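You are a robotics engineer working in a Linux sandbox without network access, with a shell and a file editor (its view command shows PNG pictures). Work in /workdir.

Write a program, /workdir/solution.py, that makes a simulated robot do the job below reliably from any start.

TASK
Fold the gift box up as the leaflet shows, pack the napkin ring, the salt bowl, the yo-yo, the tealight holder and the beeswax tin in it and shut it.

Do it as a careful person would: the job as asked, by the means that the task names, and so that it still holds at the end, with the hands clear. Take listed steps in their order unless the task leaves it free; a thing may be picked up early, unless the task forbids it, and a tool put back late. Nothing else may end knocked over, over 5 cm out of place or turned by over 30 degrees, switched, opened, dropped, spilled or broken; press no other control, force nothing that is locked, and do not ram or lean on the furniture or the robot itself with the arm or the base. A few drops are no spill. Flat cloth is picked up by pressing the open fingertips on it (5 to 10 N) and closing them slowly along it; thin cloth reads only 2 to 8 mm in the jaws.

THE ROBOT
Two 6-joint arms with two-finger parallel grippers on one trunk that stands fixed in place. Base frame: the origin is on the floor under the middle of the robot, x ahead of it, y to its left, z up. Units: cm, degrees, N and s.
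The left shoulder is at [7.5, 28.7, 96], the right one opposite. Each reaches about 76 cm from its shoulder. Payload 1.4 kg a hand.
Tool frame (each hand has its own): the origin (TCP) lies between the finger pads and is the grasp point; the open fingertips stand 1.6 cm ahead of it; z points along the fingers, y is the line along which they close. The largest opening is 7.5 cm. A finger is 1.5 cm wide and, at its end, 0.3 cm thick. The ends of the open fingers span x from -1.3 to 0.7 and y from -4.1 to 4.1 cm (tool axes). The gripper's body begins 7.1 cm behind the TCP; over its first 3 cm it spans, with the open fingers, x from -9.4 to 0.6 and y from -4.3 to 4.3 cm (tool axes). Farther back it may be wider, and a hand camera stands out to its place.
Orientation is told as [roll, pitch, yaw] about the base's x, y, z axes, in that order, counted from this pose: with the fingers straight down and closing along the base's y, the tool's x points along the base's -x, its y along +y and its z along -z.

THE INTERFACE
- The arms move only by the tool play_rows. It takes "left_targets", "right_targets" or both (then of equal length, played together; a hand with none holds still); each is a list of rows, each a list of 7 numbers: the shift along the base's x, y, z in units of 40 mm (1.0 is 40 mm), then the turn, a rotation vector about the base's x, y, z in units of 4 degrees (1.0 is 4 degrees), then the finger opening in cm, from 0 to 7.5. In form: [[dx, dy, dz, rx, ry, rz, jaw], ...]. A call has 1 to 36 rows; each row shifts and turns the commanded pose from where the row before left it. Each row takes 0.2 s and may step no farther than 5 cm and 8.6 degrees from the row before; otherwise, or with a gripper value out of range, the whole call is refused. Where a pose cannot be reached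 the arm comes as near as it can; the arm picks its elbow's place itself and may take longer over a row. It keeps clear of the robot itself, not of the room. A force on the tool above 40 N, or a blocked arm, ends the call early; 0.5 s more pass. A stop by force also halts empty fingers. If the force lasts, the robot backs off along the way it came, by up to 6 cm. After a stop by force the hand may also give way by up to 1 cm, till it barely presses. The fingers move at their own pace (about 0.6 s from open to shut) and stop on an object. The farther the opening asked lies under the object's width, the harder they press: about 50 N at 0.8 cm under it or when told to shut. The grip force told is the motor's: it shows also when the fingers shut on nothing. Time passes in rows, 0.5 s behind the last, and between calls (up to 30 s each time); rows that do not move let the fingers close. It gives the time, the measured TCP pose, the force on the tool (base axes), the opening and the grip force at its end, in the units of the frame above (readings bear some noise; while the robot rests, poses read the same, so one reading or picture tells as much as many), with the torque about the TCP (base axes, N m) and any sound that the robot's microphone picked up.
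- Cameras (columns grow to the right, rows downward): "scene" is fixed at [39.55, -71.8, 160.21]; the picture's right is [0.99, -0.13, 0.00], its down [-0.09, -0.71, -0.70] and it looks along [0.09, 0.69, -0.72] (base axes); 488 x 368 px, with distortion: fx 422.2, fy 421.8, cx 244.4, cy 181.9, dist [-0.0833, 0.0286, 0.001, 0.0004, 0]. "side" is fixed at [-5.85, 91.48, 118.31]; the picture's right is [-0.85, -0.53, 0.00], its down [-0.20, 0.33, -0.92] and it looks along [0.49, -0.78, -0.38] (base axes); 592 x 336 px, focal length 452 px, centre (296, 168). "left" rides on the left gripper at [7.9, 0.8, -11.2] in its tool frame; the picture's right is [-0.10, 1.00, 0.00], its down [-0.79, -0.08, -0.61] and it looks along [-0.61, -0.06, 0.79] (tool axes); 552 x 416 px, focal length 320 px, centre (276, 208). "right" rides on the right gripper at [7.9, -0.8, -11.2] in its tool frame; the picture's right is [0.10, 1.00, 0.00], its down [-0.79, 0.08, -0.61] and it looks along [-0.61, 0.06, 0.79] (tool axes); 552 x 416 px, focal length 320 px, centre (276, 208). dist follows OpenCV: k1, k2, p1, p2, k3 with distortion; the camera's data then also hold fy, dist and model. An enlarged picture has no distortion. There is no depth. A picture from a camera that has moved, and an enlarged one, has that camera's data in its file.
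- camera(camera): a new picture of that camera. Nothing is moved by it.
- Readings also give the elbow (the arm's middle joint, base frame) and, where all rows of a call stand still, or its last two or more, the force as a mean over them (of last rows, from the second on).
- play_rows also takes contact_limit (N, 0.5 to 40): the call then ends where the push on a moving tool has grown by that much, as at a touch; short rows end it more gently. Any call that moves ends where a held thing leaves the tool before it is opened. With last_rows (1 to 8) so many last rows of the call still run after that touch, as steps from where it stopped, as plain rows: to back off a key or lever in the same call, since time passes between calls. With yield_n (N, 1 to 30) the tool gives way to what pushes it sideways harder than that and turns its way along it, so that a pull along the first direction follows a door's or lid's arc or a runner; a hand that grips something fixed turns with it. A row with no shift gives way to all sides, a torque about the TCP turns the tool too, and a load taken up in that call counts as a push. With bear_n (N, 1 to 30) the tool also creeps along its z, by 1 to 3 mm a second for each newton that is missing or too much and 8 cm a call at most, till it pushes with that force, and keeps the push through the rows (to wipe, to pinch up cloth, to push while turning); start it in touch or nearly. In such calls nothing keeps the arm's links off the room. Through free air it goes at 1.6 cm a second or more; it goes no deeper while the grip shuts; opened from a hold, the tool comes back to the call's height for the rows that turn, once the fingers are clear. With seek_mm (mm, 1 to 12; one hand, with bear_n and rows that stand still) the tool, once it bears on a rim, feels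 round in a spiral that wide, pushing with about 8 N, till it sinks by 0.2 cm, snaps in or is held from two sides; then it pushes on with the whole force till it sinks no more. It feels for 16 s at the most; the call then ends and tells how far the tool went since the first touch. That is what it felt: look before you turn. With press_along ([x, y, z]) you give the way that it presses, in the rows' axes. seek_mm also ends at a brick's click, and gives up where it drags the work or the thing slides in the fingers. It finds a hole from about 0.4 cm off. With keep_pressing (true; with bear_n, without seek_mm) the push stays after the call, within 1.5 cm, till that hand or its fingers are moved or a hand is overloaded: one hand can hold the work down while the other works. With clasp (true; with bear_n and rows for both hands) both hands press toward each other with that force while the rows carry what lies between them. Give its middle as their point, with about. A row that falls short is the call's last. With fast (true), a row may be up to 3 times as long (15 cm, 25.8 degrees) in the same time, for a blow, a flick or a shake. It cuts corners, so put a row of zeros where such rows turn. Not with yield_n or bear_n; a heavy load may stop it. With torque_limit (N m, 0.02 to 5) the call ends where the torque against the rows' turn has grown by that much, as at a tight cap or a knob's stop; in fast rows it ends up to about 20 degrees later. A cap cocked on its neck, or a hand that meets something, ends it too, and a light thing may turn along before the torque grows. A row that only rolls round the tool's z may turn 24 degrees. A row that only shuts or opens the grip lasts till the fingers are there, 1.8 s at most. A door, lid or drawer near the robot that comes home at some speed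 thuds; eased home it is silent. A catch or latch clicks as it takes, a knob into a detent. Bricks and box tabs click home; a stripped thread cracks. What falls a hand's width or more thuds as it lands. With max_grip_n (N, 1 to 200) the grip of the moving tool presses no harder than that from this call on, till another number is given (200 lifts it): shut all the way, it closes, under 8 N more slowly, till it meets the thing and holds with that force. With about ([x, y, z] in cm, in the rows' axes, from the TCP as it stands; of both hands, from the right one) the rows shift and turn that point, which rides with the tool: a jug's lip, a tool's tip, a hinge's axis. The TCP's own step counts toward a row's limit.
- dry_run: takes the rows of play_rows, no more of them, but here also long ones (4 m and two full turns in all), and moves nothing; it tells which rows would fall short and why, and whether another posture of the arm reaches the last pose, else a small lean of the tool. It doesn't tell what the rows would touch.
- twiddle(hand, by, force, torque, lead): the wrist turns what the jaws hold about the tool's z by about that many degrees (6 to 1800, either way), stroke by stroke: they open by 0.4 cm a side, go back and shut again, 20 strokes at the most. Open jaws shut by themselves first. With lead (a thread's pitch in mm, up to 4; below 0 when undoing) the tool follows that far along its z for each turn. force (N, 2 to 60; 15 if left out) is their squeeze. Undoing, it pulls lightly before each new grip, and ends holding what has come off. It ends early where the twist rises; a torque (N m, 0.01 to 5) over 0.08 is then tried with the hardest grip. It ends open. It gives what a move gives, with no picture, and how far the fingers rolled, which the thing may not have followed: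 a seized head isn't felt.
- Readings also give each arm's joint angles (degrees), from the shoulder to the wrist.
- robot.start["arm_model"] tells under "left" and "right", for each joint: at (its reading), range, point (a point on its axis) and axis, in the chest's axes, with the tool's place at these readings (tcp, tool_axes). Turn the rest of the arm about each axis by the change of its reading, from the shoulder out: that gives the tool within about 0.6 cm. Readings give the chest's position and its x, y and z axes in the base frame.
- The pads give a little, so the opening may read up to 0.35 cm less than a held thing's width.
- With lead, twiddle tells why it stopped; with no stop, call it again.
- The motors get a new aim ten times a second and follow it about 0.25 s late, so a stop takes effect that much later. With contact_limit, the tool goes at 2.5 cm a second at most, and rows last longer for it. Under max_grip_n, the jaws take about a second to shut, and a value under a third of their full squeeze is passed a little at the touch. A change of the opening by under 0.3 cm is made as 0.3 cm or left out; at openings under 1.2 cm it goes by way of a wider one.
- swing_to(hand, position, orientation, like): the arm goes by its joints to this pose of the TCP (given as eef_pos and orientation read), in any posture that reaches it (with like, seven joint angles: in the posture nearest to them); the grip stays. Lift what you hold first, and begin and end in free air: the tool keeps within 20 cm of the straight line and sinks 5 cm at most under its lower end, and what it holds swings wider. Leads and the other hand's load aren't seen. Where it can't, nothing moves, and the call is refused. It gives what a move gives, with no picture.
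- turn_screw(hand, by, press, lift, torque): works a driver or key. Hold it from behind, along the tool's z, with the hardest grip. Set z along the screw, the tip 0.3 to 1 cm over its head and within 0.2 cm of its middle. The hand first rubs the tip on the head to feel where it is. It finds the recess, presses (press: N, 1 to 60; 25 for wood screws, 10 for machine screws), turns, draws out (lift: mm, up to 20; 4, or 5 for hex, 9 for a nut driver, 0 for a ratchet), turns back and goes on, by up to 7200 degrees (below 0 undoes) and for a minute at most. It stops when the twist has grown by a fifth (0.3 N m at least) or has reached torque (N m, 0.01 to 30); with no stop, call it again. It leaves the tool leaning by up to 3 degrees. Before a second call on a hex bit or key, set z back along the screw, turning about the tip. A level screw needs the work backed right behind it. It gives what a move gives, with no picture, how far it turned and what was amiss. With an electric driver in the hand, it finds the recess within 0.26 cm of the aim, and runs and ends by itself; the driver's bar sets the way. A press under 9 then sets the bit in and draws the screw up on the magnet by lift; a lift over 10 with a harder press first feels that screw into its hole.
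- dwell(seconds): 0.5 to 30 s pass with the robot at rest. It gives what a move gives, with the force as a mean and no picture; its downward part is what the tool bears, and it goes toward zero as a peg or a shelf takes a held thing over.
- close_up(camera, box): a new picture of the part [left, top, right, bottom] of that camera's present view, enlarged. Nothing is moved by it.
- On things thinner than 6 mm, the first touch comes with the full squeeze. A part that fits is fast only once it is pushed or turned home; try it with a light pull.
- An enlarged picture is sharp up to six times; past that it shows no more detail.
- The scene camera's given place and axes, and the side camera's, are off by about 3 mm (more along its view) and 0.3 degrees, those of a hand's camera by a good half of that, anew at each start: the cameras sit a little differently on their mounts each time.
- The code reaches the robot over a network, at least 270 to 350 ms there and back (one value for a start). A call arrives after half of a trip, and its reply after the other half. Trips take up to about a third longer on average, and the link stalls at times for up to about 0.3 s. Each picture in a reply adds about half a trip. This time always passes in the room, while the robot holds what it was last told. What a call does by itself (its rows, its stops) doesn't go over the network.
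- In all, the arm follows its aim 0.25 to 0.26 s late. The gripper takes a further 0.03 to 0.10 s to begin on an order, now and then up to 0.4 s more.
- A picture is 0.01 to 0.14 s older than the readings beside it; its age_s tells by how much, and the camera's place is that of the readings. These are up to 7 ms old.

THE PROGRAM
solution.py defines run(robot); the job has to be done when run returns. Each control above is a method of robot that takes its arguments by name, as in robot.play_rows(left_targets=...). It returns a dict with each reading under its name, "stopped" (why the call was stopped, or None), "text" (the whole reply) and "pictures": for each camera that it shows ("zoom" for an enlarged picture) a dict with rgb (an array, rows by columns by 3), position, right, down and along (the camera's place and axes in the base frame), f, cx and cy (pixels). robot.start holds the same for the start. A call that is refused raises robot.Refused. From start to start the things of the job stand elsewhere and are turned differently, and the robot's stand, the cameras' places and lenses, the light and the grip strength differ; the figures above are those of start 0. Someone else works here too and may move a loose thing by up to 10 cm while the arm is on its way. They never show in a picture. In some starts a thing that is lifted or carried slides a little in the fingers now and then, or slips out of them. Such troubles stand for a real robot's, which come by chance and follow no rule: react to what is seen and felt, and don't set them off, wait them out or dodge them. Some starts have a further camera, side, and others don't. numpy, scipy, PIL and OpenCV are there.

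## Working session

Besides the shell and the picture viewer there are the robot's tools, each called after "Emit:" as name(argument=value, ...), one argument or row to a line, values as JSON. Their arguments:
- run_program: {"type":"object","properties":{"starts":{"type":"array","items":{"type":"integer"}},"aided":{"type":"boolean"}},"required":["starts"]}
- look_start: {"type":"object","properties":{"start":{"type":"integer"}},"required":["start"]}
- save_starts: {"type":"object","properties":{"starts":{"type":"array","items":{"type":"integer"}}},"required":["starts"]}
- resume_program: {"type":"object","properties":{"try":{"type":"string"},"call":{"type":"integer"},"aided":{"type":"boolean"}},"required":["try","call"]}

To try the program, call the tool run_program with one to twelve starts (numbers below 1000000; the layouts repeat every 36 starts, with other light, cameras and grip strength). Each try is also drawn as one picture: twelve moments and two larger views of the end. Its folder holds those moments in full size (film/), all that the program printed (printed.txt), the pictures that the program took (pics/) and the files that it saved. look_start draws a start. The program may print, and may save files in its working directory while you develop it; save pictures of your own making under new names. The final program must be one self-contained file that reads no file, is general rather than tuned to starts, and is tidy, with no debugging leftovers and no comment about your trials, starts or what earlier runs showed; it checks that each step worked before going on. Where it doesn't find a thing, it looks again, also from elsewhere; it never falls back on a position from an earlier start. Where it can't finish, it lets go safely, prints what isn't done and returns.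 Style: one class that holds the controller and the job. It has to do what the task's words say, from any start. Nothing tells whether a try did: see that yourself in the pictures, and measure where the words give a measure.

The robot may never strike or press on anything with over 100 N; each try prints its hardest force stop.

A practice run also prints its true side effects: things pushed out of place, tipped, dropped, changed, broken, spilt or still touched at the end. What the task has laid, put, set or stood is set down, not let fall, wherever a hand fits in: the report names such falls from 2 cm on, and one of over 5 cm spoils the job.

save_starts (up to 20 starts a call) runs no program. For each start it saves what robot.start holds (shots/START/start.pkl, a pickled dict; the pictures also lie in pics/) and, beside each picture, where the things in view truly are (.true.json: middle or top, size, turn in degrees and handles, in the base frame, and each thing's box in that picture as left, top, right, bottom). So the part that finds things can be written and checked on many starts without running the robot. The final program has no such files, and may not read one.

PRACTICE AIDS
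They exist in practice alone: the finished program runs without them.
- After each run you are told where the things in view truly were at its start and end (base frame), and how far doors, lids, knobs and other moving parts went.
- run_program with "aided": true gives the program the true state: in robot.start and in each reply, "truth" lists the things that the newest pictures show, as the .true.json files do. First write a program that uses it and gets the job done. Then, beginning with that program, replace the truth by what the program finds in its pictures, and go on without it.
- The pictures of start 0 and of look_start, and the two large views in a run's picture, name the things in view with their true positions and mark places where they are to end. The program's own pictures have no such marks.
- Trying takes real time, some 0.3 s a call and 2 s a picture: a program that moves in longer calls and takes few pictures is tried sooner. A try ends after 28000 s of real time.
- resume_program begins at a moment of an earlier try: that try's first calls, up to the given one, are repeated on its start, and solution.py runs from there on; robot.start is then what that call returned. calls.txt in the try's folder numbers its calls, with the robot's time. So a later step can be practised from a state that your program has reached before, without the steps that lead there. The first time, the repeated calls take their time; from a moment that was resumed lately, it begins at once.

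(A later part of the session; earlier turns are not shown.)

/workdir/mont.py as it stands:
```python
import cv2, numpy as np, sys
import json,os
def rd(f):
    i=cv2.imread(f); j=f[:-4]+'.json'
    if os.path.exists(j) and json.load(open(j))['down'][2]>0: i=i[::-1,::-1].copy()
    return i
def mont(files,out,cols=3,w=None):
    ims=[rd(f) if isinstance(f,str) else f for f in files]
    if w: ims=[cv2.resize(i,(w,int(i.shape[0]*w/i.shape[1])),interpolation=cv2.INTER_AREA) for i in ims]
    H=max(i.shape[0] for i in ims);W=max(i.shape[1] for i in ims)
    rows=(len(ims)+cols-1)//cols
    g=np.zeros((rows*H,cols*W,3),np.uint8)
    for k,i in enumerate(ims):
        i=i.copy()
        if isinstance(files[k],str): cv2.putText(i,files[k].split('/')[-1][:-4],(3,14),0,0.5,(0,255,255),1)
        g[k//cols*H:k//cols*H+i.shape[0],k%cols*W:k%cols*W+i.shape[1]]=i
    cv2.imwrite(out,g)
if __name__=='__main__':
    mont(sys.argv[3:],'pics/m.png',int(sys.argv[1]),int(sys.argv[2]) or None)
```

Emit:
run_program(
  starts=[8029,8036,8043,8050,8057,8064,8071,8078,8085,8092],
)

```text
start 8029: the program ran to its end; ended at 2108 s after 667 calls; force stops 0; side effects: none; picture: runs/141_start8029/film.png
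truly, at the start (base frame, cm): gift box middle [41.5, 17.9, 74.1], turned 3.0 degrees; napkin ring middle [30.8, -15.1, 75.2], turned -86.0 degrees; gift box inside top [41.5, 18.0, 74.3], turned 3.0 degrees; salt bowl middle [46.0, -10.5, 75.2], turned 121.0 degrees; yo-yo middle [60.6, -4.0, 75.2], turned -72.0 degrees; tealight holder middle [44.5, -21.2, 75.2], turned -61.0 degrees; beeswax tin middle [33.2, -22.7, 75.0], turned 74.0 degrees; gift box lid flap middle [39.4, 52.7, 74.1], turned to 0.0 degrees (shut 90.0, open 0.0); gift box lid middle [40.1, 41.5, 74.1], turned to 0.0 degrees (shut 90.0, open 0.0); gift box left lid wing middle [29.5, 41.2, 74.1], turned to 0.0 degrees (shut 90.0, open 0.0); gift box right lid wing middle [50.7, 42.5, 74.1], turned to 0.0 degrees (shut 90.0, open 0.0); gift box back wall middle [40.8, 30.0, 74.1], turned to -0.0 degrees (shut 90.0, open 0.0); gift box left back ear middle [29.2, 29.2, 74.1], turned to 0.0 degrees (shut 90.0, open 0.0); gift box inner wall middle [42.6, 0.2, 74.1], turned to 0.0 degrees (shut 90.0, open 0.0); gift box right back ear middle [52.4, 30.6, 74.1], turned to 0.0 degrees (shut 90.0, open 0.0); gift box wall top middle [42.4, 3.0, 74.1], turned to -0.0 degrees (shut 90.0, open 0.0)
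truly, at the end (base frame, cm): gift box middle [40.9, -0.1, 74.1], turned 13.0 degrees; napkin ring middle [41.5, -0.4, 75.5], turned -88.0 degrees; gift box inside top [40.8, 0.1, 74.3], turned 13.0 degrees; salt bowl middle [37.2, -5.2, 75.5], turned 118.0 degrees; yo-yo middle [44.2, 5.3, 75.5], turned -58.0 degrees; tealight holder middle [35.3, 3.4, 75.5], turned -76.0 degrees; beeswax tin middle [46.1, -2.9, 75.3], turned 88.0 degrees; gift box wall top middle [43.0, -9.2, 79.1], turned to 86.7 degrees (shut 90.0, open 0.0); gift box left front ear middle [36.9, -10.6, 76.6], turned to 89.6 degrees (shut 90.0, open 0.0); gift box lid flap middle [42.8, -8.4, 77.0], turned to 87.0 degrees (shut 90.0, open 0.0); gift box lid middle [40.7, 0.6, 79.0], turned to 92.7 degrees (shut 90.0, open 0.0); gift box inner wall middle [42.9, -8.8, 76.7], turned to 92.5 degrees (shut 90.0, open 0.0); gift box front wall middle [43.1, -9.5, 76.6], turned to 89.4 degrees (shut 90.0, open 0.0); gift box left lid wing middle [32.6, -1.6, 77.1], turned to 97.1 degrees (shut 90.0, open 0.0); gift box left side middle [32.0, -2.1, 76.6], turned to 90.1 degrees (shut 90.0, open 0.0); gift box right front ear middle [49.1, -7.7, 76.6], turned to 89.6 degrees (shut 90.0, open 0.0)
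truly, parts that move: gift box lid flap turns from 90 (shut) to 0 (open) degrees: 0 at the start, -18.3 to 118.9 on the way, 87 at the end; gift box lid turns from 90 (shut) to 0 (open) degrees: 0 at the start, -2.3 to 94.3 on the way, 92.7 at the end; gift box left lid wing turns from 90 (shut) to 0 (open) degrees: 0 at the start, 0 to 164 on the way, 97.1 at the end; gift box right lid wing turns from 90 (shut) to 0 (open) degrees: 0 at the start, 0 to 161.6 on the way, 96.2 at the end; gift box back wall turns from 90 (shut) to 0 (open) degrees: -0 at the start, -0.2 to 91 on the way, 87.5 at the end; gift box left back ear turns from 90 (shut) to 0 (open) degrees: 0 at the start, -12.7 to 150.6 on the way, 86.3 at the end; gift box inner wall turns from 90 (shut) to 0 (open) degrees: 0 at the start, 0 to 110 on the way, 92.5 at the end; gift box right back ear turns from 90 (shut) to 0 (open) degrees: 0 at the start, -4.3 to 158 on the way, 90.5 at the end
The box is folded, packed and shut.

start 8036: the program ran to its end; ended at 2083 s after 673 calls; force stops 0; side effects: none; picture: runs/141_start8036/film.png
truly, at the start (base frame, cm): gift box middle [32.2, 19.5, 74.1], turned -23.0 degrees; napkin ring middle [24.9, -5.5, 75.2], turned 85.0 degrees; gift box inside top [32.2, 19.7, 74.3], turned -23.0 degrees; salt bowl middle [46.3, -17.5, 75.2], turned 118.0 degrees; yo-yo middle [22.2, -25.1, 75.2], turned 98.0 degrees; tealight holder middle [30.7, -21.7, 75.2], turned 23.0 degrees; beeswax tin middle [40.8, -6.9, 75.0], turned 109.0 degrees; gift box front wall middle [27.4, 8.4, 74.1], turned to -0.0 degrees (shut 90.0, open 0.0); gift box wall top middle [26.3, 5.8, 74.1], turned to -0.0 degrees (shut 90.0, open 0.0); gift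 box right front ear middle [38.0, 3.7, 74.1], turned to -0.0 degrees (shut 90.0, open 0.0); gift box inner wall middle [25.2, 3.3, 74.1], turned to 0.0 degrees (shut 90.0, open 0.0); gift box right side middle [42.9, 15.0, 74.1], turned to 0.0 degrees (shut 90.0, open 0.0); gift box left front ear middle [16.7, 12.9, 74.1], turned to -0.0 degrees (shut 90.0, open 0.0); gift box left side middle [21.5, 24.1, 74.1], turned to 0.0 degrees (shut 90.0, open 0.0); gift box back wall middle [36.9, 30.7, 74.1], turned to -0.0 degrees (shut 90.0, open 0.0); gift box right back ear middle [47.6, 26.1, 74.1], turned to 0.0 degrees (shut 90.0, open 0.0)
truly, at the end (base frame, cm): gift box middle [39.9, 1.1, 74.1], turned 13.0 degrees; napkin ring middle [40.6, 0.9, 75.5], turned 39.0 degrees; gift box inside top [39.9, 1.2, 74.3], turned 13.0 degrees; salt bowl middle [36.7, -3.8, 75.5], turned 130.0 degrees; yo-yo middle [43.3, 6.5, 75.5], turned 65.0 degrees; tealight holder middle [34.5, 4.5, 75.5], turned 106.0 degrees; beeswax tin middle [45.1, -1.7, 75.3], turned 124.0 degrees; gift box left front ear middle [36.0, -9.4, 76.6], turned to 89.6 degrees (shut 90.0, open 0.0); gift box wall top middle [42.1, -8.0, 79.1], turned to 86.9 degrees (shut 90.0, open 0.0); gift box left lid wing middle [31.6, -0.5, 77.1], turned to 96.1 degrees (shut 90.0, open 0.0); gift box left side middle [31.1, -1.0, 76.6], turned to 90.7 degrees (shut 90.0, open 0.0); gift box lid flap middle [41.9, -7.2, 77.0], turned to 87.1 degrees (shut 90.0, open 0.0); gift box lid middle [39.8, 1.8, 79.1], turned to 92.5 degrees (shut 90.0, open 0.0); gift box inner wall middle [42.0, -7.7, 76.7], turned to 92.2 degrees (shut 90.0, open 0.0); gift box front wall middle [42.1, -8.4, 76.6], turned to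 89.4 degrees (shut 90.0, open 0.0); gift box right front ear middle [48.1, -6.6, 76.6], turned to 89.6 degrees (shut 90.0, open 0.0)
truly, parts that move: gift box front wall turns from 90 (shut) to 0 (open) degrees: -0 at the start, -0 to 90.8 on the way, 89.4 at the end; gift box wall top turns from 90 (shut) to 0 (open) degrees: -0 at the start, -0 to 98.3 on the way, 86.9 at the end; gift box right front ear turns from 90 (shut) to 0 (open) degrees: -0 at the start, -6.3 to 154.1 on the way, 89.6 at the end; gift box inner wall turns from 90 (shut) to 0 (open) degrees: 0 at the start, 0 to 110.4 on the way, 92.2 at the end; gift box right side turns from 90 (shut) to 0 (open) degrees: 0 at the start, 0 to 137.3 on the way, 89.6 at the end; gift box left front ear turns from 90 (shut) to 0 (open) degrees: -0 at the start, -20.5 to 151.8 on the way, 89.6 at the end; gift box left side turns from 90 (shut) to 0 (open) degrees: 0 at the start, 0 to 143.5 on the way, 90.7 at the end; gift box back wall turns from 90 (shut) to 0 (open) degrees: -0 at the start, -0.2 to 89.4 on the way, 87.5 at the end
The box is folded, packed and shut.

start 8043: the program ran to its end; ended at 2120 s after 660 calls; force stops 0; side effects: none; picture: runs/141_start8043/film.png
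truly, at the start (base frame, cm): gift box middle [37.0, 25.4, 74.1], turned 4.0 degrees; napkin ring middle [57.3, -24.6, 75.2], turned -23.0 degrees; gift box inside top [37.0, 25.5, 74.3], turned 4.0 degrees; salt bowl middle [29.8, -3.2, 75.2], turned -19.0 degrees; yo-yo middle [60.8, -7.0, 75.2], turned 13.0 degrees; tealight holder middle [33.6, -22.4, 75.2], turned 132.0 degrees; beeswax tin middle [50.7, -1.0, 75.0], turned -114.0 degrees; gift box left front ear middle [26.3, 12.3, 74.1], turned to -0.0 degrees (shut 90.0, open 0.0); gift box wall top middle [38.1, 10.5, 74.1], turned to -0.0 degrees (shut 90.0, open 0.0); gift box front wall middle [37.9, 13.3, 74.1], turned to -0.0 degrees (shut 90.0, open 0.0); gift box inner wall middle [38.3, 7.8, 74.1], turned to 0.0 degrees (shut 90.0, open 0.0); gift box left side middle [25.4, 24.5, 74.1], turned to 0.0 degrees (shut 90.0, open 0.0); gift box right front ear middle [49.5, 14.0, 74.1], turned to -0.0 degrees (shut 90.0, open 0.0); gift box right side middle [48.6, 26.2, 74.1], turned to 0.0 degrees (shut 90.0, open 0.0); gift box left back ear middle [24.5, 36.5, 74.1], turned to 0.0 degrees (shut 90.0, open 0.0); gift box back wall middle [36.1, 37.5, 74.1], turned to -0.0 degrees (shut 90.0, open 0.0)
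truly, at the end (base frame, cm): gift box middle [39.9, 1.0, 74.1], turned 13.0 degrees; napkin ring middle [40.5, 0.7, 75.5], turned 17.0 degrees; gift box inside top [39.9, 1.2, 74.3], turned 13.0 degrees; salt bowl middle [36.4, -4.0, 75.5], turned -35.0 degrees; yo-yo middle [43.2, 6.4, 75.5], turned 27.0 degrees; tealight holder middle [34.1, 4.6, 75.5], turned -167.0 degrees; beeswax tin middle [45.4, -2.1, 75.3], turned -116.0 degrees; gift box left front ear middle [36.1, -9.5, 76.6], turned to 89.6 degrees (shut 90.0, open 0.0); gift box wall top middle [42.1, -8.1, 79.1], turned to 86.0 degrees (shut 90.0, open 0.0); gift box left lid wing middle [31.6, -0.5, 77.0], turned to 97.2 degrees (shut 90.0, open 0.0); gift box left side middle [31.1, -1.1, 76.6], turned to 90.8 degrees (shut 90.0, open 0.0); gift box front wall middle [42.2, -8.4, 76.6], turned to 89.4 degrees (shut 90.0, open 0.0); gift box lid flap middle [41.9, -7.3, 76.8], turned to 86.6 degrees (shut 90.0, open 0.0); gift box inner wall middle [42.0, -7.7, 76.7], turned to 93.1 degrees (shut 90.0, open 0.0); gift box lid middle [39.8, 1.7, 78.9], turned to 93.1 degrees (shut 90.0, open 0.0); gift box right front ear middle [48.2, -6.6, 76.6], turned to 89.6 degrees (shut 90.0, open 0.0)
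truly, parts that move: gift box left front ear turns from 90 (shut) to 0 (open) degrees: -0 at the start, -12.8 to 157.3 on the way, 89.6 at the end; gift box wall top turns from 90 (shut) to 0 (open) degrees: -0 at the start, -0 to 97.2 on the way, 86 at the end; gift box front wall turns from 90 (shut) to 0 (open) degrees: -0 at the start, -0 to 90.9 on the way, 89.4 at the end; gift box inner wall turns from 90 (shut) to 0 (open) degrees: 0 at the start, 0 to 111 on the way, 93.1 at the end; gift box left side turns from 90 (shut) to 0 (open) degrees: 0 at the start, 0 to 140.7 on the way, 90.8 at the end; gift box right front ear turns from 90 (shut) to 0 (open) degrees: -0 at the start, -3.3 to 154.1 on the way, 89.6 at the end; gift box right side turns from 90 (shut) to 0 (open) degrees: 0 at the start, 0 to 135.9 on the way, 89.6 at the end; gift box left back ear turns from 90 (shut) to 0 (open) degrees: 0 at the start, -12.8 to 153.4 on the way, 87.1 at the end
The box is folded, packed and shut.

start 8050: the program ran to its end; ended at 2069 s after 653 calls; force stops 0; side effects: none; picture: runs/141_start8050/film.png
truly, at the start (base frame, cm): gift box middle [48.9, 23.8, 74.1], turned 12.0 degrees; napkin ring middle [35.6, -8.0, 75.2], turned 68.0 degrees; gift box inside top [48.9, 24.0, 74.3], turned 12.0 degrees; salt bowl middle [56.0, -14.2, 75.2], turned 138.0 degrees; yo-yo middle [46.5, -29.1, 75.2], turned -96.0 degrees; tealight holder middle [45.7, -14.8, 75.2], turned -165.0 degrees; beeswax tin middle [34.0, -23.0, 75.0], turned -26.0 degrees; gift box left side middle [37.6, 21.3, 74.1], turned to 0.0 degrees (shut 90.0, open 0.0); gift box left front ear middle [40.2, 9.3, 74.1], turned to -0.0 degrees (shut 90.0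, open 0.0); gift box left back ear middle [35.0, 33.1, 74.1], turned to 0.0 degrees (shut 90.0, open 0.0); gift box front wall middle [51.5, 11.9, 74.1], turned to -0.0 degrees (shut 90.0, open 0.0); gift box wall top middle [52.1, 9.2, 74.1], turned to -0.0 degrees (shut 90.0, open 0.0); gift box inner wall middle [52.7, 6.5, 74.1], turned to 0.0 degrees (shut 90.0, open 0.0); gift box back wall middle [46.3, 35.6, 74.1], turned to -0.0 degrees (shut 90.0, open 0.0); gift box left lid wing middle [33.4, 45.0, 74.1], turned to 0.0 degrees (shut 90.0, open 0.0); gift box right side middle [60.3, 26.3, 74.1], turned to 0.0 degrees (shut 90.0, open 0.0)
truly, at the end (base frame, cm): gift box middle [40.0, 0.6, 74.1], turned 14.0 degrees; napkin ring middle [40.5, 0.4, 75.5], turned 96.0 degrees; gift box inside top [40.0, 0.8, 74.3], turned 14.0 degrees; salt bowl middle [36.9, -4.6, 75.5], turned 151.0 degrees; yo-yo middle [43.5, 6.1, 75.5], turned -53.0 degrees; tealight holder middle [34.6, 3.8, 75.5], turned -166.0 degrees; beeswax tin middle [45.2, -2.3, 75.3], turned -12.0 degrees; gift box left front ear middle [36.2, -9.9, 76.6], turned to 89.6 degrees (shut 90.0, open 0.0); gift box left lid wing middle [31.7, -1.0, 77.2], turned to 96.6 degrees (shut 90.0, open 0.0); gift box left side middle [31.2, -1.5, 76.6], turned to 90.9 degrees (shut 90.0, open 0.0); gift box wall top middle [42.2, -8.5, 79.1], turned to 86.8 degrees (shut 90.0, open 0.0); gift box lid flap middle [42.0, -7.7, 77.2], turned to 87.6 degrees (shut 90.0, open 0.0); gift box inner wall middle [42.2, -8.1, 76.7], turned to 92.4 degrees (shut 90.0, open 0.0); gift box front wall middle [42.3, -8.8, 76.6], turned to 89.4 degrees (shut 90.0, open 0.0); gift box lid middle [39.9, 1.3, 79.1],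 turned to 92.0 degrees (shut 90.0, open 0.0); gift box left back ear middle [31.7, 8.2, 76.6], turned to 90.0 degrees (shut 90.0, open 0.0)
truly, parts that move: gift box left side turns from 90 (shut) to 0 (open) degrees: 0 at the start, 0 to 141.3 on the way, 90.9 at the end; gift box left front ear turns from 90 (shut) to 0 (open) degrees: -0 at the start, -14.1 to 149.6 on the way, 89.6 at the end; gift box left back ear turns from 90 (shut) to 0 (open) degrees: 0 at the start, -14.1 to 153.7 on the way, 90 at the end; gift box front wall turns from 90 (shut) to 0 (open) degrees: -0 at the start, -0 to 90.6 on the way, 89.4 at the end; gift box wall top turns from 90 (shut) to 0 (open) degrees: -0 at the start, -0 to 98.3 on the way, 86.8 at the end; gift box inner wall turns from 90 (shut) to 0 (open) degrees: 0 at the start, 0 to 111.2 on the way, 92.4 at the end; gift box back wall turns from 90 (shut) to 0 (open) degrees: -0 at the start, -0.2 to 90.8 on the way, 87.5 at the end; gift box left lid wing turns from 90 (shut) to 0 (open) degrees: 0 at the start, 0 to 162.8 on the way, 96.6 at the end
The box is folded, packed and shut.

start 8057: the program ran to its end; ended at 2200 s after 694 calls; force stops 1, the hardest at 40 N; side effects: none; picture: runs/141_start8057/film.png
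truly, at the start (base frame, cm): gift box middle [50.9, 17.3, 74.1], turned 7.0 degrees; napkin ring middle [67.7, -9.9, 75.2], turned 141.0 degrees; gift box inside top [50.9, 17.5, 74.3], turned 7.0 degrees; salt bowl middle [43.6, -7.2, 75.2], turned 149.0 degrees; yo-yo middle [61.2, -22.1, 75.2], turned -106.0 degrees; tealight holder middle [42.3, -21.9, 75.2], turned -86.0 degrees; beeswax tin middle [52.7, -18.5, 75.0], turned 66.0 degrees; gift box left side middle [39.3, 16.0, 74.1], turned to 0.0 degrees (shut 90.0, open 0.0); gift box left front ear middle [40.8, 3.9, 74.1], turned to -0.0 degrees (shut 90.0, open 0.0); gift box left back ear middle [38.0, 28.0, 74.1], turned to 0.0 degrees (shut 90.0, open 0.0); gift box front wall middle [52.3, 5.3, 74.1], turned to -0.0 degrees (shut 90.0, open 0.0); gift box wall top middle [52.6, 2.5, 74.1], turned to -0.0 degrees (shut 90.0, open 0.0); gift box inner wall middle [52.9, -0.2, 74.1], turned to 0.0 degrees (shut 90.0, open 0.0); gift box back wall middle [49.5, 29.4, 74.1], turned to -0.0 degrees (shut 90.0, open 0.0); gift box left lid wing middle [37.6, 40.0, 74.1], turned to 0.0 degrees (shut 90.0, open 0.0); gift box right side middle [62.4, 18.7, 74.1], turned to 0.0 degrees (shut 90.0, open 0.0)
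truly, at the end (base frame, cm): gift box middle [40.3, 0.7, 74.1], turned 13.0 degrees; napkin ring middle [40.7, 0.4, 75.5], turned -162.0 degrees; gift box inside top [40.3, 0.9, 74.3], turned 13.0 degrees; salt bowl middle [36.8, -4.3, 75.5], turned 165.0 degrees; yo-yo middle [43.6, 6.1, 75.5], turned -78.0 degrees; tealight holder middle [34.6, 4.0, 75.5], turned -77.0 degrees; beeswax tin middle [45.5, -2.4, 75.3], turned 80.0 degrees; gift box left lid wing middle [32.1, -0.8, 77.1], turned to 99.9 degrees (shut 90.0, open 0.0); gift box left side middle [31.4, -1.4, 76.6], turned to 89.5 degrees (shut 90.0, open 0.0); gift box lid middle [40.2, 1.4, 79.0], turned to 92.4 degrees (shut 90.0, open 0.0); gift box wall top middle [42.5, -8.4, 79.1], turned to 84.9 degrees (shut 90.0, open 0.0); gift box left front ear middle [36.4, -9.8, 76.6], turned to 89.6 degrees (shut 90.0, open 0.0); gift box left back ear middle [32.0, 8.3, 76.6], turned to 91.7 degrees (shut 90.0, open 0.0); gift box lid flap middle [42.3, -7.6, 77.0], turned to 87.3 degrees (shut 90.0, open 0.0); gift box inner wall middle [42.4, -8.0, 76.7], turned to 94.2 degrees (shut 90.0, open 0.0); gift box front wall middle [42.6, -8.7, 76.6], turned to 89.4 degrees (shut 90.0, open 0.0)
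truly, parts that move: gift box left side turns from 90 (shut) to 0 (open) degrees: 0 at the start, 0 to 139.8 on the way, 89.5 at the end; gift box left front ear turns from 90 (shut) to 0 (open) degrees: -0 at the start, -10.9 to 149.9 on the way, 89.6 at the end; gift box left back ear turns from 90 (shut) to 0 (open) degrees: 0 at the start, -10.9 to 157.7 on the way, 91.7 at the end; gift box front wall turns from 90 (shut) to 0 (open) degrees: -0 at the start, -0 to 90.8 on the way, 89.4 at the end; gift box wall top turns from 90 (shut) to 0 (open) degrees: -0 at the start, -0 to 96.1 on the way, 84.9 at the end; gift box inner wall turns from 90 (shut) to 0 (open) degrees: 0 at the start, 0 to 109.7 on the way, 94.2 at the end; gift box back wall turns from 90 (shut) to 0 (open) degrees: -0 at the start, -0.2 to 91.4 on the way, 87.7 at the end; gift box left lid wing turns from 90 (shut) to 0 (open) degrees: 0 at the start, -0.1 to 167.8 on the way, 99.9 at the end
The box is folded, packed and shut.

start 8064: the program ran to its end; ended at 2316 s after 738 calls; force stops 1, the hardest at 40 N; side effects: none; picture: runs/141_start8064/film.png
truly, at the start (base frame, cm): gift box middle [45.5, 22.0, 74.1], turned -27.0 degrees; napkin ring middle [45.6, -28.0, 75.2], turned -80.0 degrees; gift box inside top [45.6, 22.1, 74.3], turned -27.0 degrees; salt bowl middle [46.6, -5.3, 75.2], turned -37.0 degrees; yo-yo middle [57.9, -6.2, 75.2], turned -117.0 degrees; tealight holder middle [55.3, -19.6, 75.2], turned 21.0 degrees; beeswax tin middle [33.1, -21.8, 75.0], turned 81.0 degrees; gift box left front ear middle [29.7, 16.2, 74.1], turned to -0.0 degrees (shut 90.0, open 0.0); gift box wall top middle [38.8, 8.6, 74.1], turned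 to -0.0 degrees (shut 90.0, open 0.0); gift box inner wall middle [37.6, 6.2, 74.1], turned to 0.0 degrees (shut 90.0, open 0.0); gift box front wall middle [40.1, 11.1, 74.1], turned to -0.0 degrees (shut 90.0, open 0.0); gift box left side middle [35.2, 27.2, 74.1], turned to 0.0 degrees (shut 90.0, open 0.0); gift box right front ear middle [50.4, 5.8, 74.1], turned to -0.0 degrees (shut 90.0, open 0.0); gift box right side middle [55.9, 16.7, 74.1], turned to 0.0 degrees (shut 90.0, open 0.0); gift box left back ear middle [40.6, 38.0, 74.1], turned to 0.0 degrees (shut 90.0, open 0.0); gift box back wall middle [51.0, 32.8, 74.1], turned to -0.0 degrees (shut 90.0, open 0.0)
truly, at the end (base frame, cm): gift box middle [39.7, 0.4, 74.1], turned 14.0 degrees; napkin ring middle [40.2, 0.5, 75.5], turned -36.0 degrees; gift box inside top [39.6, 0.6, 74.3], turned 14.0 degrees; salt bowl middle [36.4, -4.7, 75.5], turned -38.0 degrees; yo-yo middle [42.9, 5.8, 75.5], turned -102.0 degrees; tealight holder middle [33.8, 3.6, 75.5], turned 15.0 degrees; beeswax tin middle [45.1, -2.1, 75.3], turned 95.0 degrees; gift box left front ear middle [36.0, -10.2, 76.5], turned to 89.6 degrees (shut 90.0, open 0.0); gift box left lid wing middle [31.4, -1.3, 77.2], turned to 98.2 degrees (shut 90.0, open 0.0); gift box left side middle [30.8, -1.8, 76.6], turned to 91.1 degrees (shut 90.0, open 0.0); gift box wall top middle [42.0, -8.7, 79.1], turned to 86.0 degrees (shut 90.0, open 0.0); gift box lid flap middle [41.8, -7.9, 77.1], turned to 87.2 degrees (shut 90.0, open 0.0); gift box lid middle [39.5, 1.1, 79.1], turned to 92.5 degrees (shut 90.0, open 0.0); gift box inner wall middle [41.9, -8.3, 76.7], turned to 93.1 degrees (shut 90.0, open 0.0); gift box front wall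 middle [42.1, -9.0, 76.6], turned to 89.4 degrees (shut 90.0, open 0.0); gift box left back ear middle [31.2, 7.9, 76.5], turned to 89.6 degrees (shut 90.0, open 0.0)
truly, parts that move: gift box left front ear turns from 90 (shut) to 0 (open) degrees: -0 at the start, -14.2 to 151.4 on the way, 89.6 at the end; gift box wall top turns from 90 (shut) to 0 (open) degrees: -0 at the start, -0 to 97.6 on the way, 86 at the end; gift box inner wall turns from 90 (shut) to 0 (open) degrees: 0 at the start, 0 to 111.8 on the way, 93.1 at the end; gift box front wall turns from 90 (shut) to 0 (open) degrees: -0 at the start, -0 to 90.8 on the way, 89.4 at the end; gift box left side turns from 90 (shut) to 0 (open) degrees: 0 at the start, 0 to 141.3 on the way, 91.1 at the end; gift box right front ear turns from 90 (shut) to 0 (open) degrees: -0 at the start, -4.1 to 151.8 on the way, 89.6 at the end; gift box right side turns from 90 (shut) to 0 (open) degrees: 0 at the start, 0 to 136.4 on the way, 89.6 at the end; gift box left back ear turns from 90 (shut) to 0 (open) degrees: 0 at the start, -14.1 to 155.4 on the way, 89.6 at the end
The box is folded, packed and shut.

start 8071: the program ran to its end; ended at 2151 s after 654 calls; force stops 0; side effects: none; picture: runs/141_start8071/film.png
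truly, at the start (base frame, cm): gift box middle [42.8, 7.7, 74.1], turned 23.0 degrees; napkin ring middle [27.1, -15.5, 75.2], turned 51.0 degrees; gift box inside top [42.7, 7.9, 74.3], turned 23.0 degrees; salt bowl middle [35.4, -21.7, 75.2], turned -157.0 degrees; yo-yo middle [56.1, -23.1, 75.2], turned 11.0 degrees; tealight holder middle [25.9, -23.5, 75.2], turned -94.0 degrees; beeswax tin middle [42.2, -41.3, 75.0], turned 75.0 degrees; gift box left side middle [32.1, 3.1, 74.1], turned to 0.0 degrees (shut 90.0, open 0.0); gift box left back ear middle [27.3, 14.2, 74.1], turned to 0.0 degrees (shut 90.0, open 0.0); gift box left front ear middle [37.0, -8.1, 74.1], turned to -0.0 degrees (shut 90.0, open 0.0); gift box back wall middle [37.9, 18.8, 74.1], turned to -0.0 degrees (shut 90.0, open 0.0); gift box front wall middle [47.6, -3.4, 74.1], turned to -0.0 degrees (shut 90.0, open 0.0); gift box left lid wing middle [23.5, 25.6, 74.1], turned to 0.0 degrees (shut 90.0, open 0.0); gift box wall top middle [48.7, -6.0, 74.1], turned to -0.0 degrees (shut 90.0, open 0.0); gift box inner wall middle [49.8, -8.5, 74.1], turned to 0.0 degrees (shut 90.0, open 0.0); gift box lid middle [33.3, 29.5, 74.1], turned to 0.0 degrees (shut 90.0, open 0.0)
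truly, at the end (base frame, cm): gift box middle [40.0, 0.5, 74.1], turned 14.0 degrees; napkin ring middle [40.5, 0.3, 75.5], turned 70.0 degrees; gift box inside top [40.0, 0.7, 74.3], turned 14.0 degrees; salt bowl middle [36.7, -4.5, 75.5], turned -142.0 degrees; yo-yo middle [43.3, 5.8, 75.5], turned 40.0 degrees; tealight holder middle [34.1, 3.5, 75.5], turned -75.0 degrees; beeswax tin middle [45.4, -2.3, 75.3], turned 120.0 degrees; gift box wall top middle [42.3, -8.6, 79.1], turned to 86.1 degrees (shut 90.0, open 0.0); gift box left front ear middle [36.2, -10.1, 76.6], turned to 89.6 degrees (shut 90.0, open 0.0); gift box lid middle [39.8, 1.2, 79.0], turned to 92.8 degrees (shut 90.0, open 0.0); gift box lid flap middle [42.1, -7.8, 77.0], turned to 86.9 degrees (shut 90.0, open 0.0); gift box inner wall middle [42.2, -8.2, 76.7], turned to 93.1 degrees (shut 90.0, open 0.0); gift box front wall middle [42.3, -8.9, 76.6], turned to 89.4 degrees (shut 90.0, open 0.0); gift box left lid wing middle [31.7, -1.2, 77.1], turned to 97.3 degrees (shut 90.0, open 0.0); gift box left side middle [31.1, -1.7, 76.6], turned to 90.5 degrees (shut 90.0, open 0.0); gift box right front ear middle [48.3, -7.1, 76.6], turned to 89.6 degrees (shut 90.0, open 0.0)
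truly, parts that move: gift box left side turns from 90 (shut) to 0 (open) degrees: 0 at the start, 0 to 140.4 on the way, 90.5 at the end; gift box left back ear turns from 90 (shut) to 0 (open) degrees: 0 at the start, -12.2 to 151.6 on the way, 89.5 at the end; gift box left front ear turns from 90 (shut) to 0 (open) degrees: -0 at the start, -12.2 to 151.2 on the way, 89.6 at the end; gift box back wall turns from 90 (shut) to 0 (open) degrees: -0 at the start, -0.2 to 90.4 on the way, 87.4 at the end; gift box front wall turns from 90 (shut) to 0 (open) degrees: -0 at the start, -0 to 90.7 on the way, 89.4 at the end; gift box left lid wing turns from 90 (shut) to 0 (open) degrees: 0 at the start, -0.5 to 165 on the way, 97.3 at the end; gift box wall top turns from 90 (shut) to 0 (open) degrees: -0 at the start, -0 to 98.3 on the way, 86.1 at the end; gift box inner wall turns from 90 (shut) to 0 (open) degrees: 0 at the start, 0 to 109.6 on the way, 93.1 at the end
The box is folded, packed and shut.

start 8078: the program ran to its end; ended at 1958 s after 612 calls; force stops 0; side effects: none; picture: runs/141_start8078/film.png
truly, at the start (base frame, cm): gift box middle [49.2, 23.3, 74.1], turned 1.0 degrees; napkin ring middle [50.1, -3.0, 75.2], turned -119.0 degrees; gift box inside top [49.2, 23.5, 74.3], turned 1.0 degrees; salt bowl middle [36.8, -17.5, 75.2], turned 1.0 degrees; yo-yo middle [45.2, -26.8, 75.2], turned -29.0 degrees; tealight holder middle [44.4, -15.5, 75.2], turned -15.0 degrees; beeswax tin middle [37.5, -4.6, 75.0], turned 163.0 degrees; gift box left side middle [37.5, 23.1, 74.1], turned to 0.0 degrees (shut 90.0, open 0.0); gift box left front ear middle [37.8, 10.8, 74.1], turned to -0.0 degrees (shut 90.0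, open 0.0); gift box left back ear middle [37.3, 35.1, 74.1], turned to 0.0 degrees (shut 90.0, open 0.0); gift box front wall middle [49.4, 11.2, 74.1], turned to -0.0 degrees (shut 90.0, open 0.0); gift box wall top middle [49.4, 8.4, 74.1], turned to -0.0 degrees (shut 90.0, open 0.0); gift box inner wall middle [49.5, 5.6, 74.1], turned to 0.0 degrees (shut 90.0, open 0.0); gift box back wall middle [48.9, 35.4, 74.1], turned to -0.0 degrees (shut 90.0, open 0.0); gift box right side middle [60.8, 23.5, 74.1], turned to 0.0 degrees (shut 90.0, open 0.0); gift box right front ear middle [61.0, 11.3, 74.1], turned to -0.0 degrees (shut 90.0, open 0.0)
truly, at the end (base frame, cm): gift box middle [40.6, 0.4, 74.1], turned 14.0 degrees; napkin ring middle [41.1, 0.5, 75.5], turned -105.0 degrees; gift box inside top [40.6, 0.6, 74.3], turned 14.0 degrees; salt bowl middle [37.7, -4.8, 75.5], turned 14.0 degrees; yo-yo middle [44.0, 5.9, 75.5], turned 14.0 degrees; tealight holder middle [35.2, 3.5, 75.5], turned 16.0 degrees; beeswax tin middle [46.0, -2.4, 75.3], turned 162.0 degrees; gift box wall top middle [42.9, -8.7, 79.1], turned to 86.4 degrees (shut 90.0, open 0.0); gift box lid middle [40.5, 1.1, 79.1], turned to 92.2 degrees (shut 90.0, open 0.0); gift box left lid wing middle [32.3, -1.3, 77.2], turned to 96.8 degrees (shut 90.0, open 0.0); gift box left front ear middle [36.9, -10.2, 76.5], turned to 89.6 degrees (shut 90.0, open 0.0); gift box left side middle [31.8, -1.8, 76.6], turned to 91.1 degrees (shut 90.0, open 0.0); gift box lid flap middle [42.7, -7.9, 77.2], turned to 87.4 degrees (shut 90.0, open 0.0); gift box inner wall middle [42.8, -8.3, 76.7], turned to 92.8 degrees (shut 90.0, open 0.0); gift box front wall middle [43.0, -9.0, 76.6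], turned to 89.4 degrees (shut 90.0, open 0.0); gift box right front ear middle [49.0, -7.1, 76.6], turned to 89.6 degrees (shut 90.0, open 0.0)
truly, parts that move: gift box left side turns from 90 (shut) to 0 (open) degrees: 0 at the start, 0 to 140.6 on the way, 91.1 at the end; gift box left front ear turns from 90 (shut) to 0 (open) degrees: -0 at the start, -12.7 to 148 on the way, 89.6 at the end; gift box left back ear turns from 90 (shut) to 0 (open) degrees: 0 at the start, -12.6 to 152.4 on the way, 89.5 at the end; gift box front wall turns from 90 (shut) to 0 (open) degrees: -0 at the start, -0 to 90.6 on the way, 89.4 at the end; gift box wall top turns from 90 (shut) to 0 (open) degrees: -0 at the start, -0 to 98.4 on the way, 86.4 at the end; gift box inner wall turns from 90 (shut) to 0 (open) degrees: 0 at the start, 0 to 109.6 on the way, 92.8 at the end; gift box back wall turns from 90 (shut) to 0 (open) degrees: -0 at the start, -0.2 to 91.3 on the way, 87.4 at the end; gift box right side turns from 90 (shut) to 0 (open) degrees: 0 at the start, 0 to 137.3 on the way, 89.6 at the end
The box is folded, packed and shut.

start 8085: the program ran to its end; ended at 1929 s after 610 calls; force stops 0; side effects: none; picture: runs/141_start8085/film.png
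truly, at the start (base frame, cm): gift box middle [48.9, 20.9, 74.1], turned 6.0 degrees; napkin ring middle [43.7, -16.4, 75.2], turned -13.0 degrees; gift box inside top [48.9, 21.1, 74.3], turned 6.0 degrees; salt bowl middle [35.1, -3.2, 75.2], turned -103.0 degrees; yo-yo middle [35.6, -25.8, 75.2], turned -103.0 degrees; tealight holder middle [59.1, -14.3, 75.2], turned 176.0 degrees; beeswax tin middle [56.0, -28.2, 75.0], turned -56.0 degrees; gift box left front ear middle [38.6, 7.5, 74.1], turned to -0.0 degrees (shut 90.0, open 0.0); gift box left side middle [37.3, 19.7, 74.1], turned to 0.0 degrees (shut 90.0, open 0.0); gift box front wall middle [50.1, 8.8, 74.1], turned to -0.0 degrees (shut 90.0, open 0.0); gift box left back ear middle [36.1, 31.7, 74.1], turned to 0.0 degrees (shut 90.0, open 0.0); gift box wall top middle [50.4, 6.0, 74.1], turned to -0.0 degrees (shut 90.0, open 0.0); gift box inner wall middle [50.7, 3.3, 74.1], turned to 0.0 degrees (shut 90.0, open 0.0); gift box back wall middle [47.6, 32.9, 74.1], turned to -0.0 degrees (shut 90.0, open 0.0)
truly, at the end (base frame, cm): gift box middle [40.2, 0.2, 74.1], turned 14.0 degrees; napkin ring middle [40.9, 0.4, 75.5], turned 14.0 degrees; gift box inside top [40.2, 0.4, 74.3], turned 14.0 degrees; salt bowl middle [37.1, -4.5, 75.5], turned -103.0 degrees; yo-yo middle [43.7, 5.9, 75.5], turned -73.0 degrees; tealight holder middle [34.7, 3.2, 75.5], turned -165.0 degrees; beeswax tin middle [45.5, -2.6, 75.3], turned -26.0 degrees; gift box wall top middle [42.5, -8.9, 79.1], turned to 85.9 degrees (shut 90.0, open 0.0); gift box left lid wing middle [31.9, -1.5, 77.2], turned to 96.6 degrees (shut 90.0, open 0.0); gift box left front ear middle [36.5, -10.4, 76.6], turned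 to 89.6 degrees (shut 90.0, open 0.0); gift box left side middle [31.4, -2.0, 76.6], turned to 90.6 degrees (shut 90.0, open 0.0); gift box lid middle [40.1, 0.9, 79.1], turned to 92.3 degrees (shut 90.0, open 0.0); gift box lid flap middle [42.3, -8.1, 77.1], turned to 87.3 degrees (shut 90.0, open 0.0); gift box inner wall middle [42.4, -8.5, 76.7], turned to 93.2 degrees (shut 90.0, open 0.0); gift box front wall middle [42.6, -9.2, 76.6], turned to 89.4 degrees (shut 90.0, open 0.0); gift box left back ear middle [31.8, 7.7, 76.6], turned to 89.5 degrees (shut 90.0, open 0.0)
truly, parts that move: gift box left front ear turns from 90 (shut) to 0 (open) degrees: -0 at the start, -12.2 to 148.7 on the way, 89.6 at the end; gift box left side turns from 90 (shut) to 0 (open) degrees: 0 at the start, 0 to 140.4 on the way, 90.6 at the end; gift box front wall turns from 90 (shut) to 0 (open) degrees: -0 at the start, -0 to 90.7 on the way, 89.4 at the end; gift box left back ear turns from 90 (shut) to 0 (open) degrees: 0 at the start, -12.2 to 152.4 on the way, 89.5 at the end; gift box wall top turns from 90 (shut) to 0 (open) degrees: -0 at the start, -0 to 98.4 on the way, 85.9 at the end; gift box inner wall turns from 90 (shut) to 0 (open) degrees: 0 at the start, 0 to 110.6 on the way, 93.2 at the end; gift box back wall turns from 90 (shut) to 0 (open) degrees: -0 at the start, -0.1 to 91.2 on the way, 87.4 at the end; gift box right side turns from 90 (shut) to 0 (open) degrees: 0 at the start, 0 to 137.4 on the way, 89.6 at the end
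The box is folded, packed and shut.

start 8092: the program ran to its end; ended at 2047 s after 622 calls; force stops 0; side effects: none; picture: runs/141_start8092/film.png
truly, at the start (base frame, cm): gift box middle [51.5, 11.9, 74.1], turned -27.0 degrees; napkin ring middle [44.3, -38.2, 75.2], turned 22.0 degrees; gift box inside top [51.6, 12.1, 74.3], turned -27.0 degrees; salt bowl middle [42.4, -14.3, 75.2], turned 103.0 degrees; yo-yo middle [51.4, -26.3, 75.2], turned -98.0 degrees; tealight holder middle [50.4, -16.5, 75.2], turned -171.0 degrees; beeswax tin middle [37.1, -22.4, 75.0], turned 80.0 degrees; gift box left front ear middle [35.6, 6.2, 74.1], turned to -0.0 degrees (shut 90.0, open 0.0); gift box inner wall middle [43.5, -3.8, 74.1], turned to 0.0 degrees (shut 90.0, open 0.0); gift box wall top middle [44.8, -1.4, 74.1], turned to -0.0 degrees (shut 90.0, open 0.0); gift box front wall middle [46.0, 1.1, 74.1], turned to -0.0 degrees (shut 90.0, open 0.0); gift box left side middle [41.2, 17.2, 74.1], turned to 0.0 degrees (shut 90.0, open 0.0); gift box right front ear middle [56.3, -4.3, 74.1], turned to -0.0 degrees (shut 90.0, open 0.0); gift box left back ear middle [46.7, 27.9, 74.1], turned to 0.0 degrees (shut 90.0, open 0.0); gift box right side middle [61.9, 6.7, 74.1], turned to 0.0 degrees (shut 90.0, open 0.0); gift box back wall middle [57.0, 22.7, 74.1], turned to -0.0 degrees (shut 90.0, open 0.0)
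truly, at the end (base frame, cm): gift box middle [41.5, -0.4, 74.1], turned 13.0 degrees; napkin ring middle [42.2, -0.2, 75.5], turned 65.0 degrees; gift box inside top [41.5, -0.3, 74.3], turned 13.0 degrees; salt bowl middle [37.9, -5.6, 75.5], turned 116.0 degrees; yo-yo middle [45.0, 5.0, 75.5], turned -58.0 degrees; tealight holder middle [35.9, 3.0, 75.5], turned -167.0 degrees; beeswax tin middle [46.8, -3.5, 75.3], turned 93.0 degrees; gift box left lid wing middle [33.2, -1.9, 77.2], turned to 96.6 degrees (shut 90.0, open 0.0); gift box left side middle [32.6, -2.4, 76.6], turned to 90.7 degrees (shut 90.0, open 0.0); gift box left front ear middle [37.5, -10.9, 76.6], turned to 89.6 degrees (shut 90.0, open 0.0); gift box wall top middle [43.6, -9.5, 79.1], turned to 84.6 degrees (shut 90.0, open 0.0); gift box lid middle [41.4, 0.3, 79.1], turned to 92.1 degrees (shut 90.0, open 0.0); gift box lid flap middle [43.4, -8.7, 77.2], turned to 87.5 degrees (shut 90.0, open 0.0); gift box inner wall middle [43.5, -9.2, 76.7], turned to 94.5 degrees (shut 90.0, open 0.0); gift box front wall middle [43.7, -9.9, 76.6], turned to 89.4 degrees (shut 90.0, open 0.0); gift box left back ear middle [33.3, 7.3, 76.6], turned to 89.5 degrees (shut 90.0, open 0.0)
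truly, parts that move: gift box left front ear turns from 90 (shut) to 0 (open) degrees: -0 at the start, -10.5 to 153.4 on the way, 89.6 at the end; gift box inner wall turns from 90 (shut) to 0 (open) degrees: 0 at the start, 0 to 109.7 on the way, 94.5 at the end; gift box wall top turns from 90 (shut) to 0 (open) degrees: -0 at the start, -0 to 98.4 on the way, 84.6 at the end; gift box front wall turns from 90 (shut) to 0 (open) degrees: -0 at the start, -0 to 90.7 on the way, 89.4 at the end; gift box left side turns from 90 (shut) to 0 (open) degrees: 0 at the start, 0 to 139.6 on the way, 90.7 at the end; gift box right front ear turns from 90 (shut) to 0 (open) degrees: -0 at the start, -8.2 to 153.2 on the way, 89.6 at the end; gift box left back ear turns from 90 (shut) to 0 (open) degrees: 0 at the start, -10.5 to 151.3 on the way, 89.5 at the end; gift box right side turns from 90 (shut) to 0 (open) degrees: 0 at the start, 0 to 138.2 on the way, 89.6 at the end
The box is folded, packed and shut.
```

```bash
cd /workdir && cmp solution.py runs/141_start8029/solution.py && echo same-as-run; python3 mont.py 5 300 $(for d in runs/141_*; do ls $d/pics/*.png | sort -V | tail -1; done); cat runs/141_*/printed.txt | sort | uniq -c
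```

```text
same-as-run
     10 The box is folded, packed and shut.
```

View /workdir/pics/m.png

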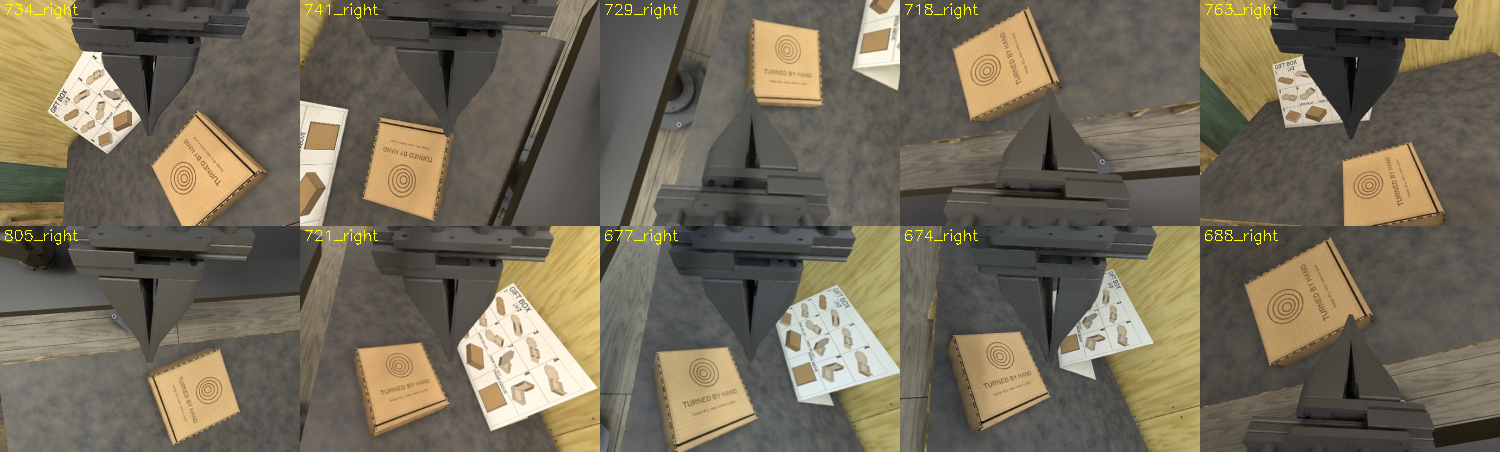

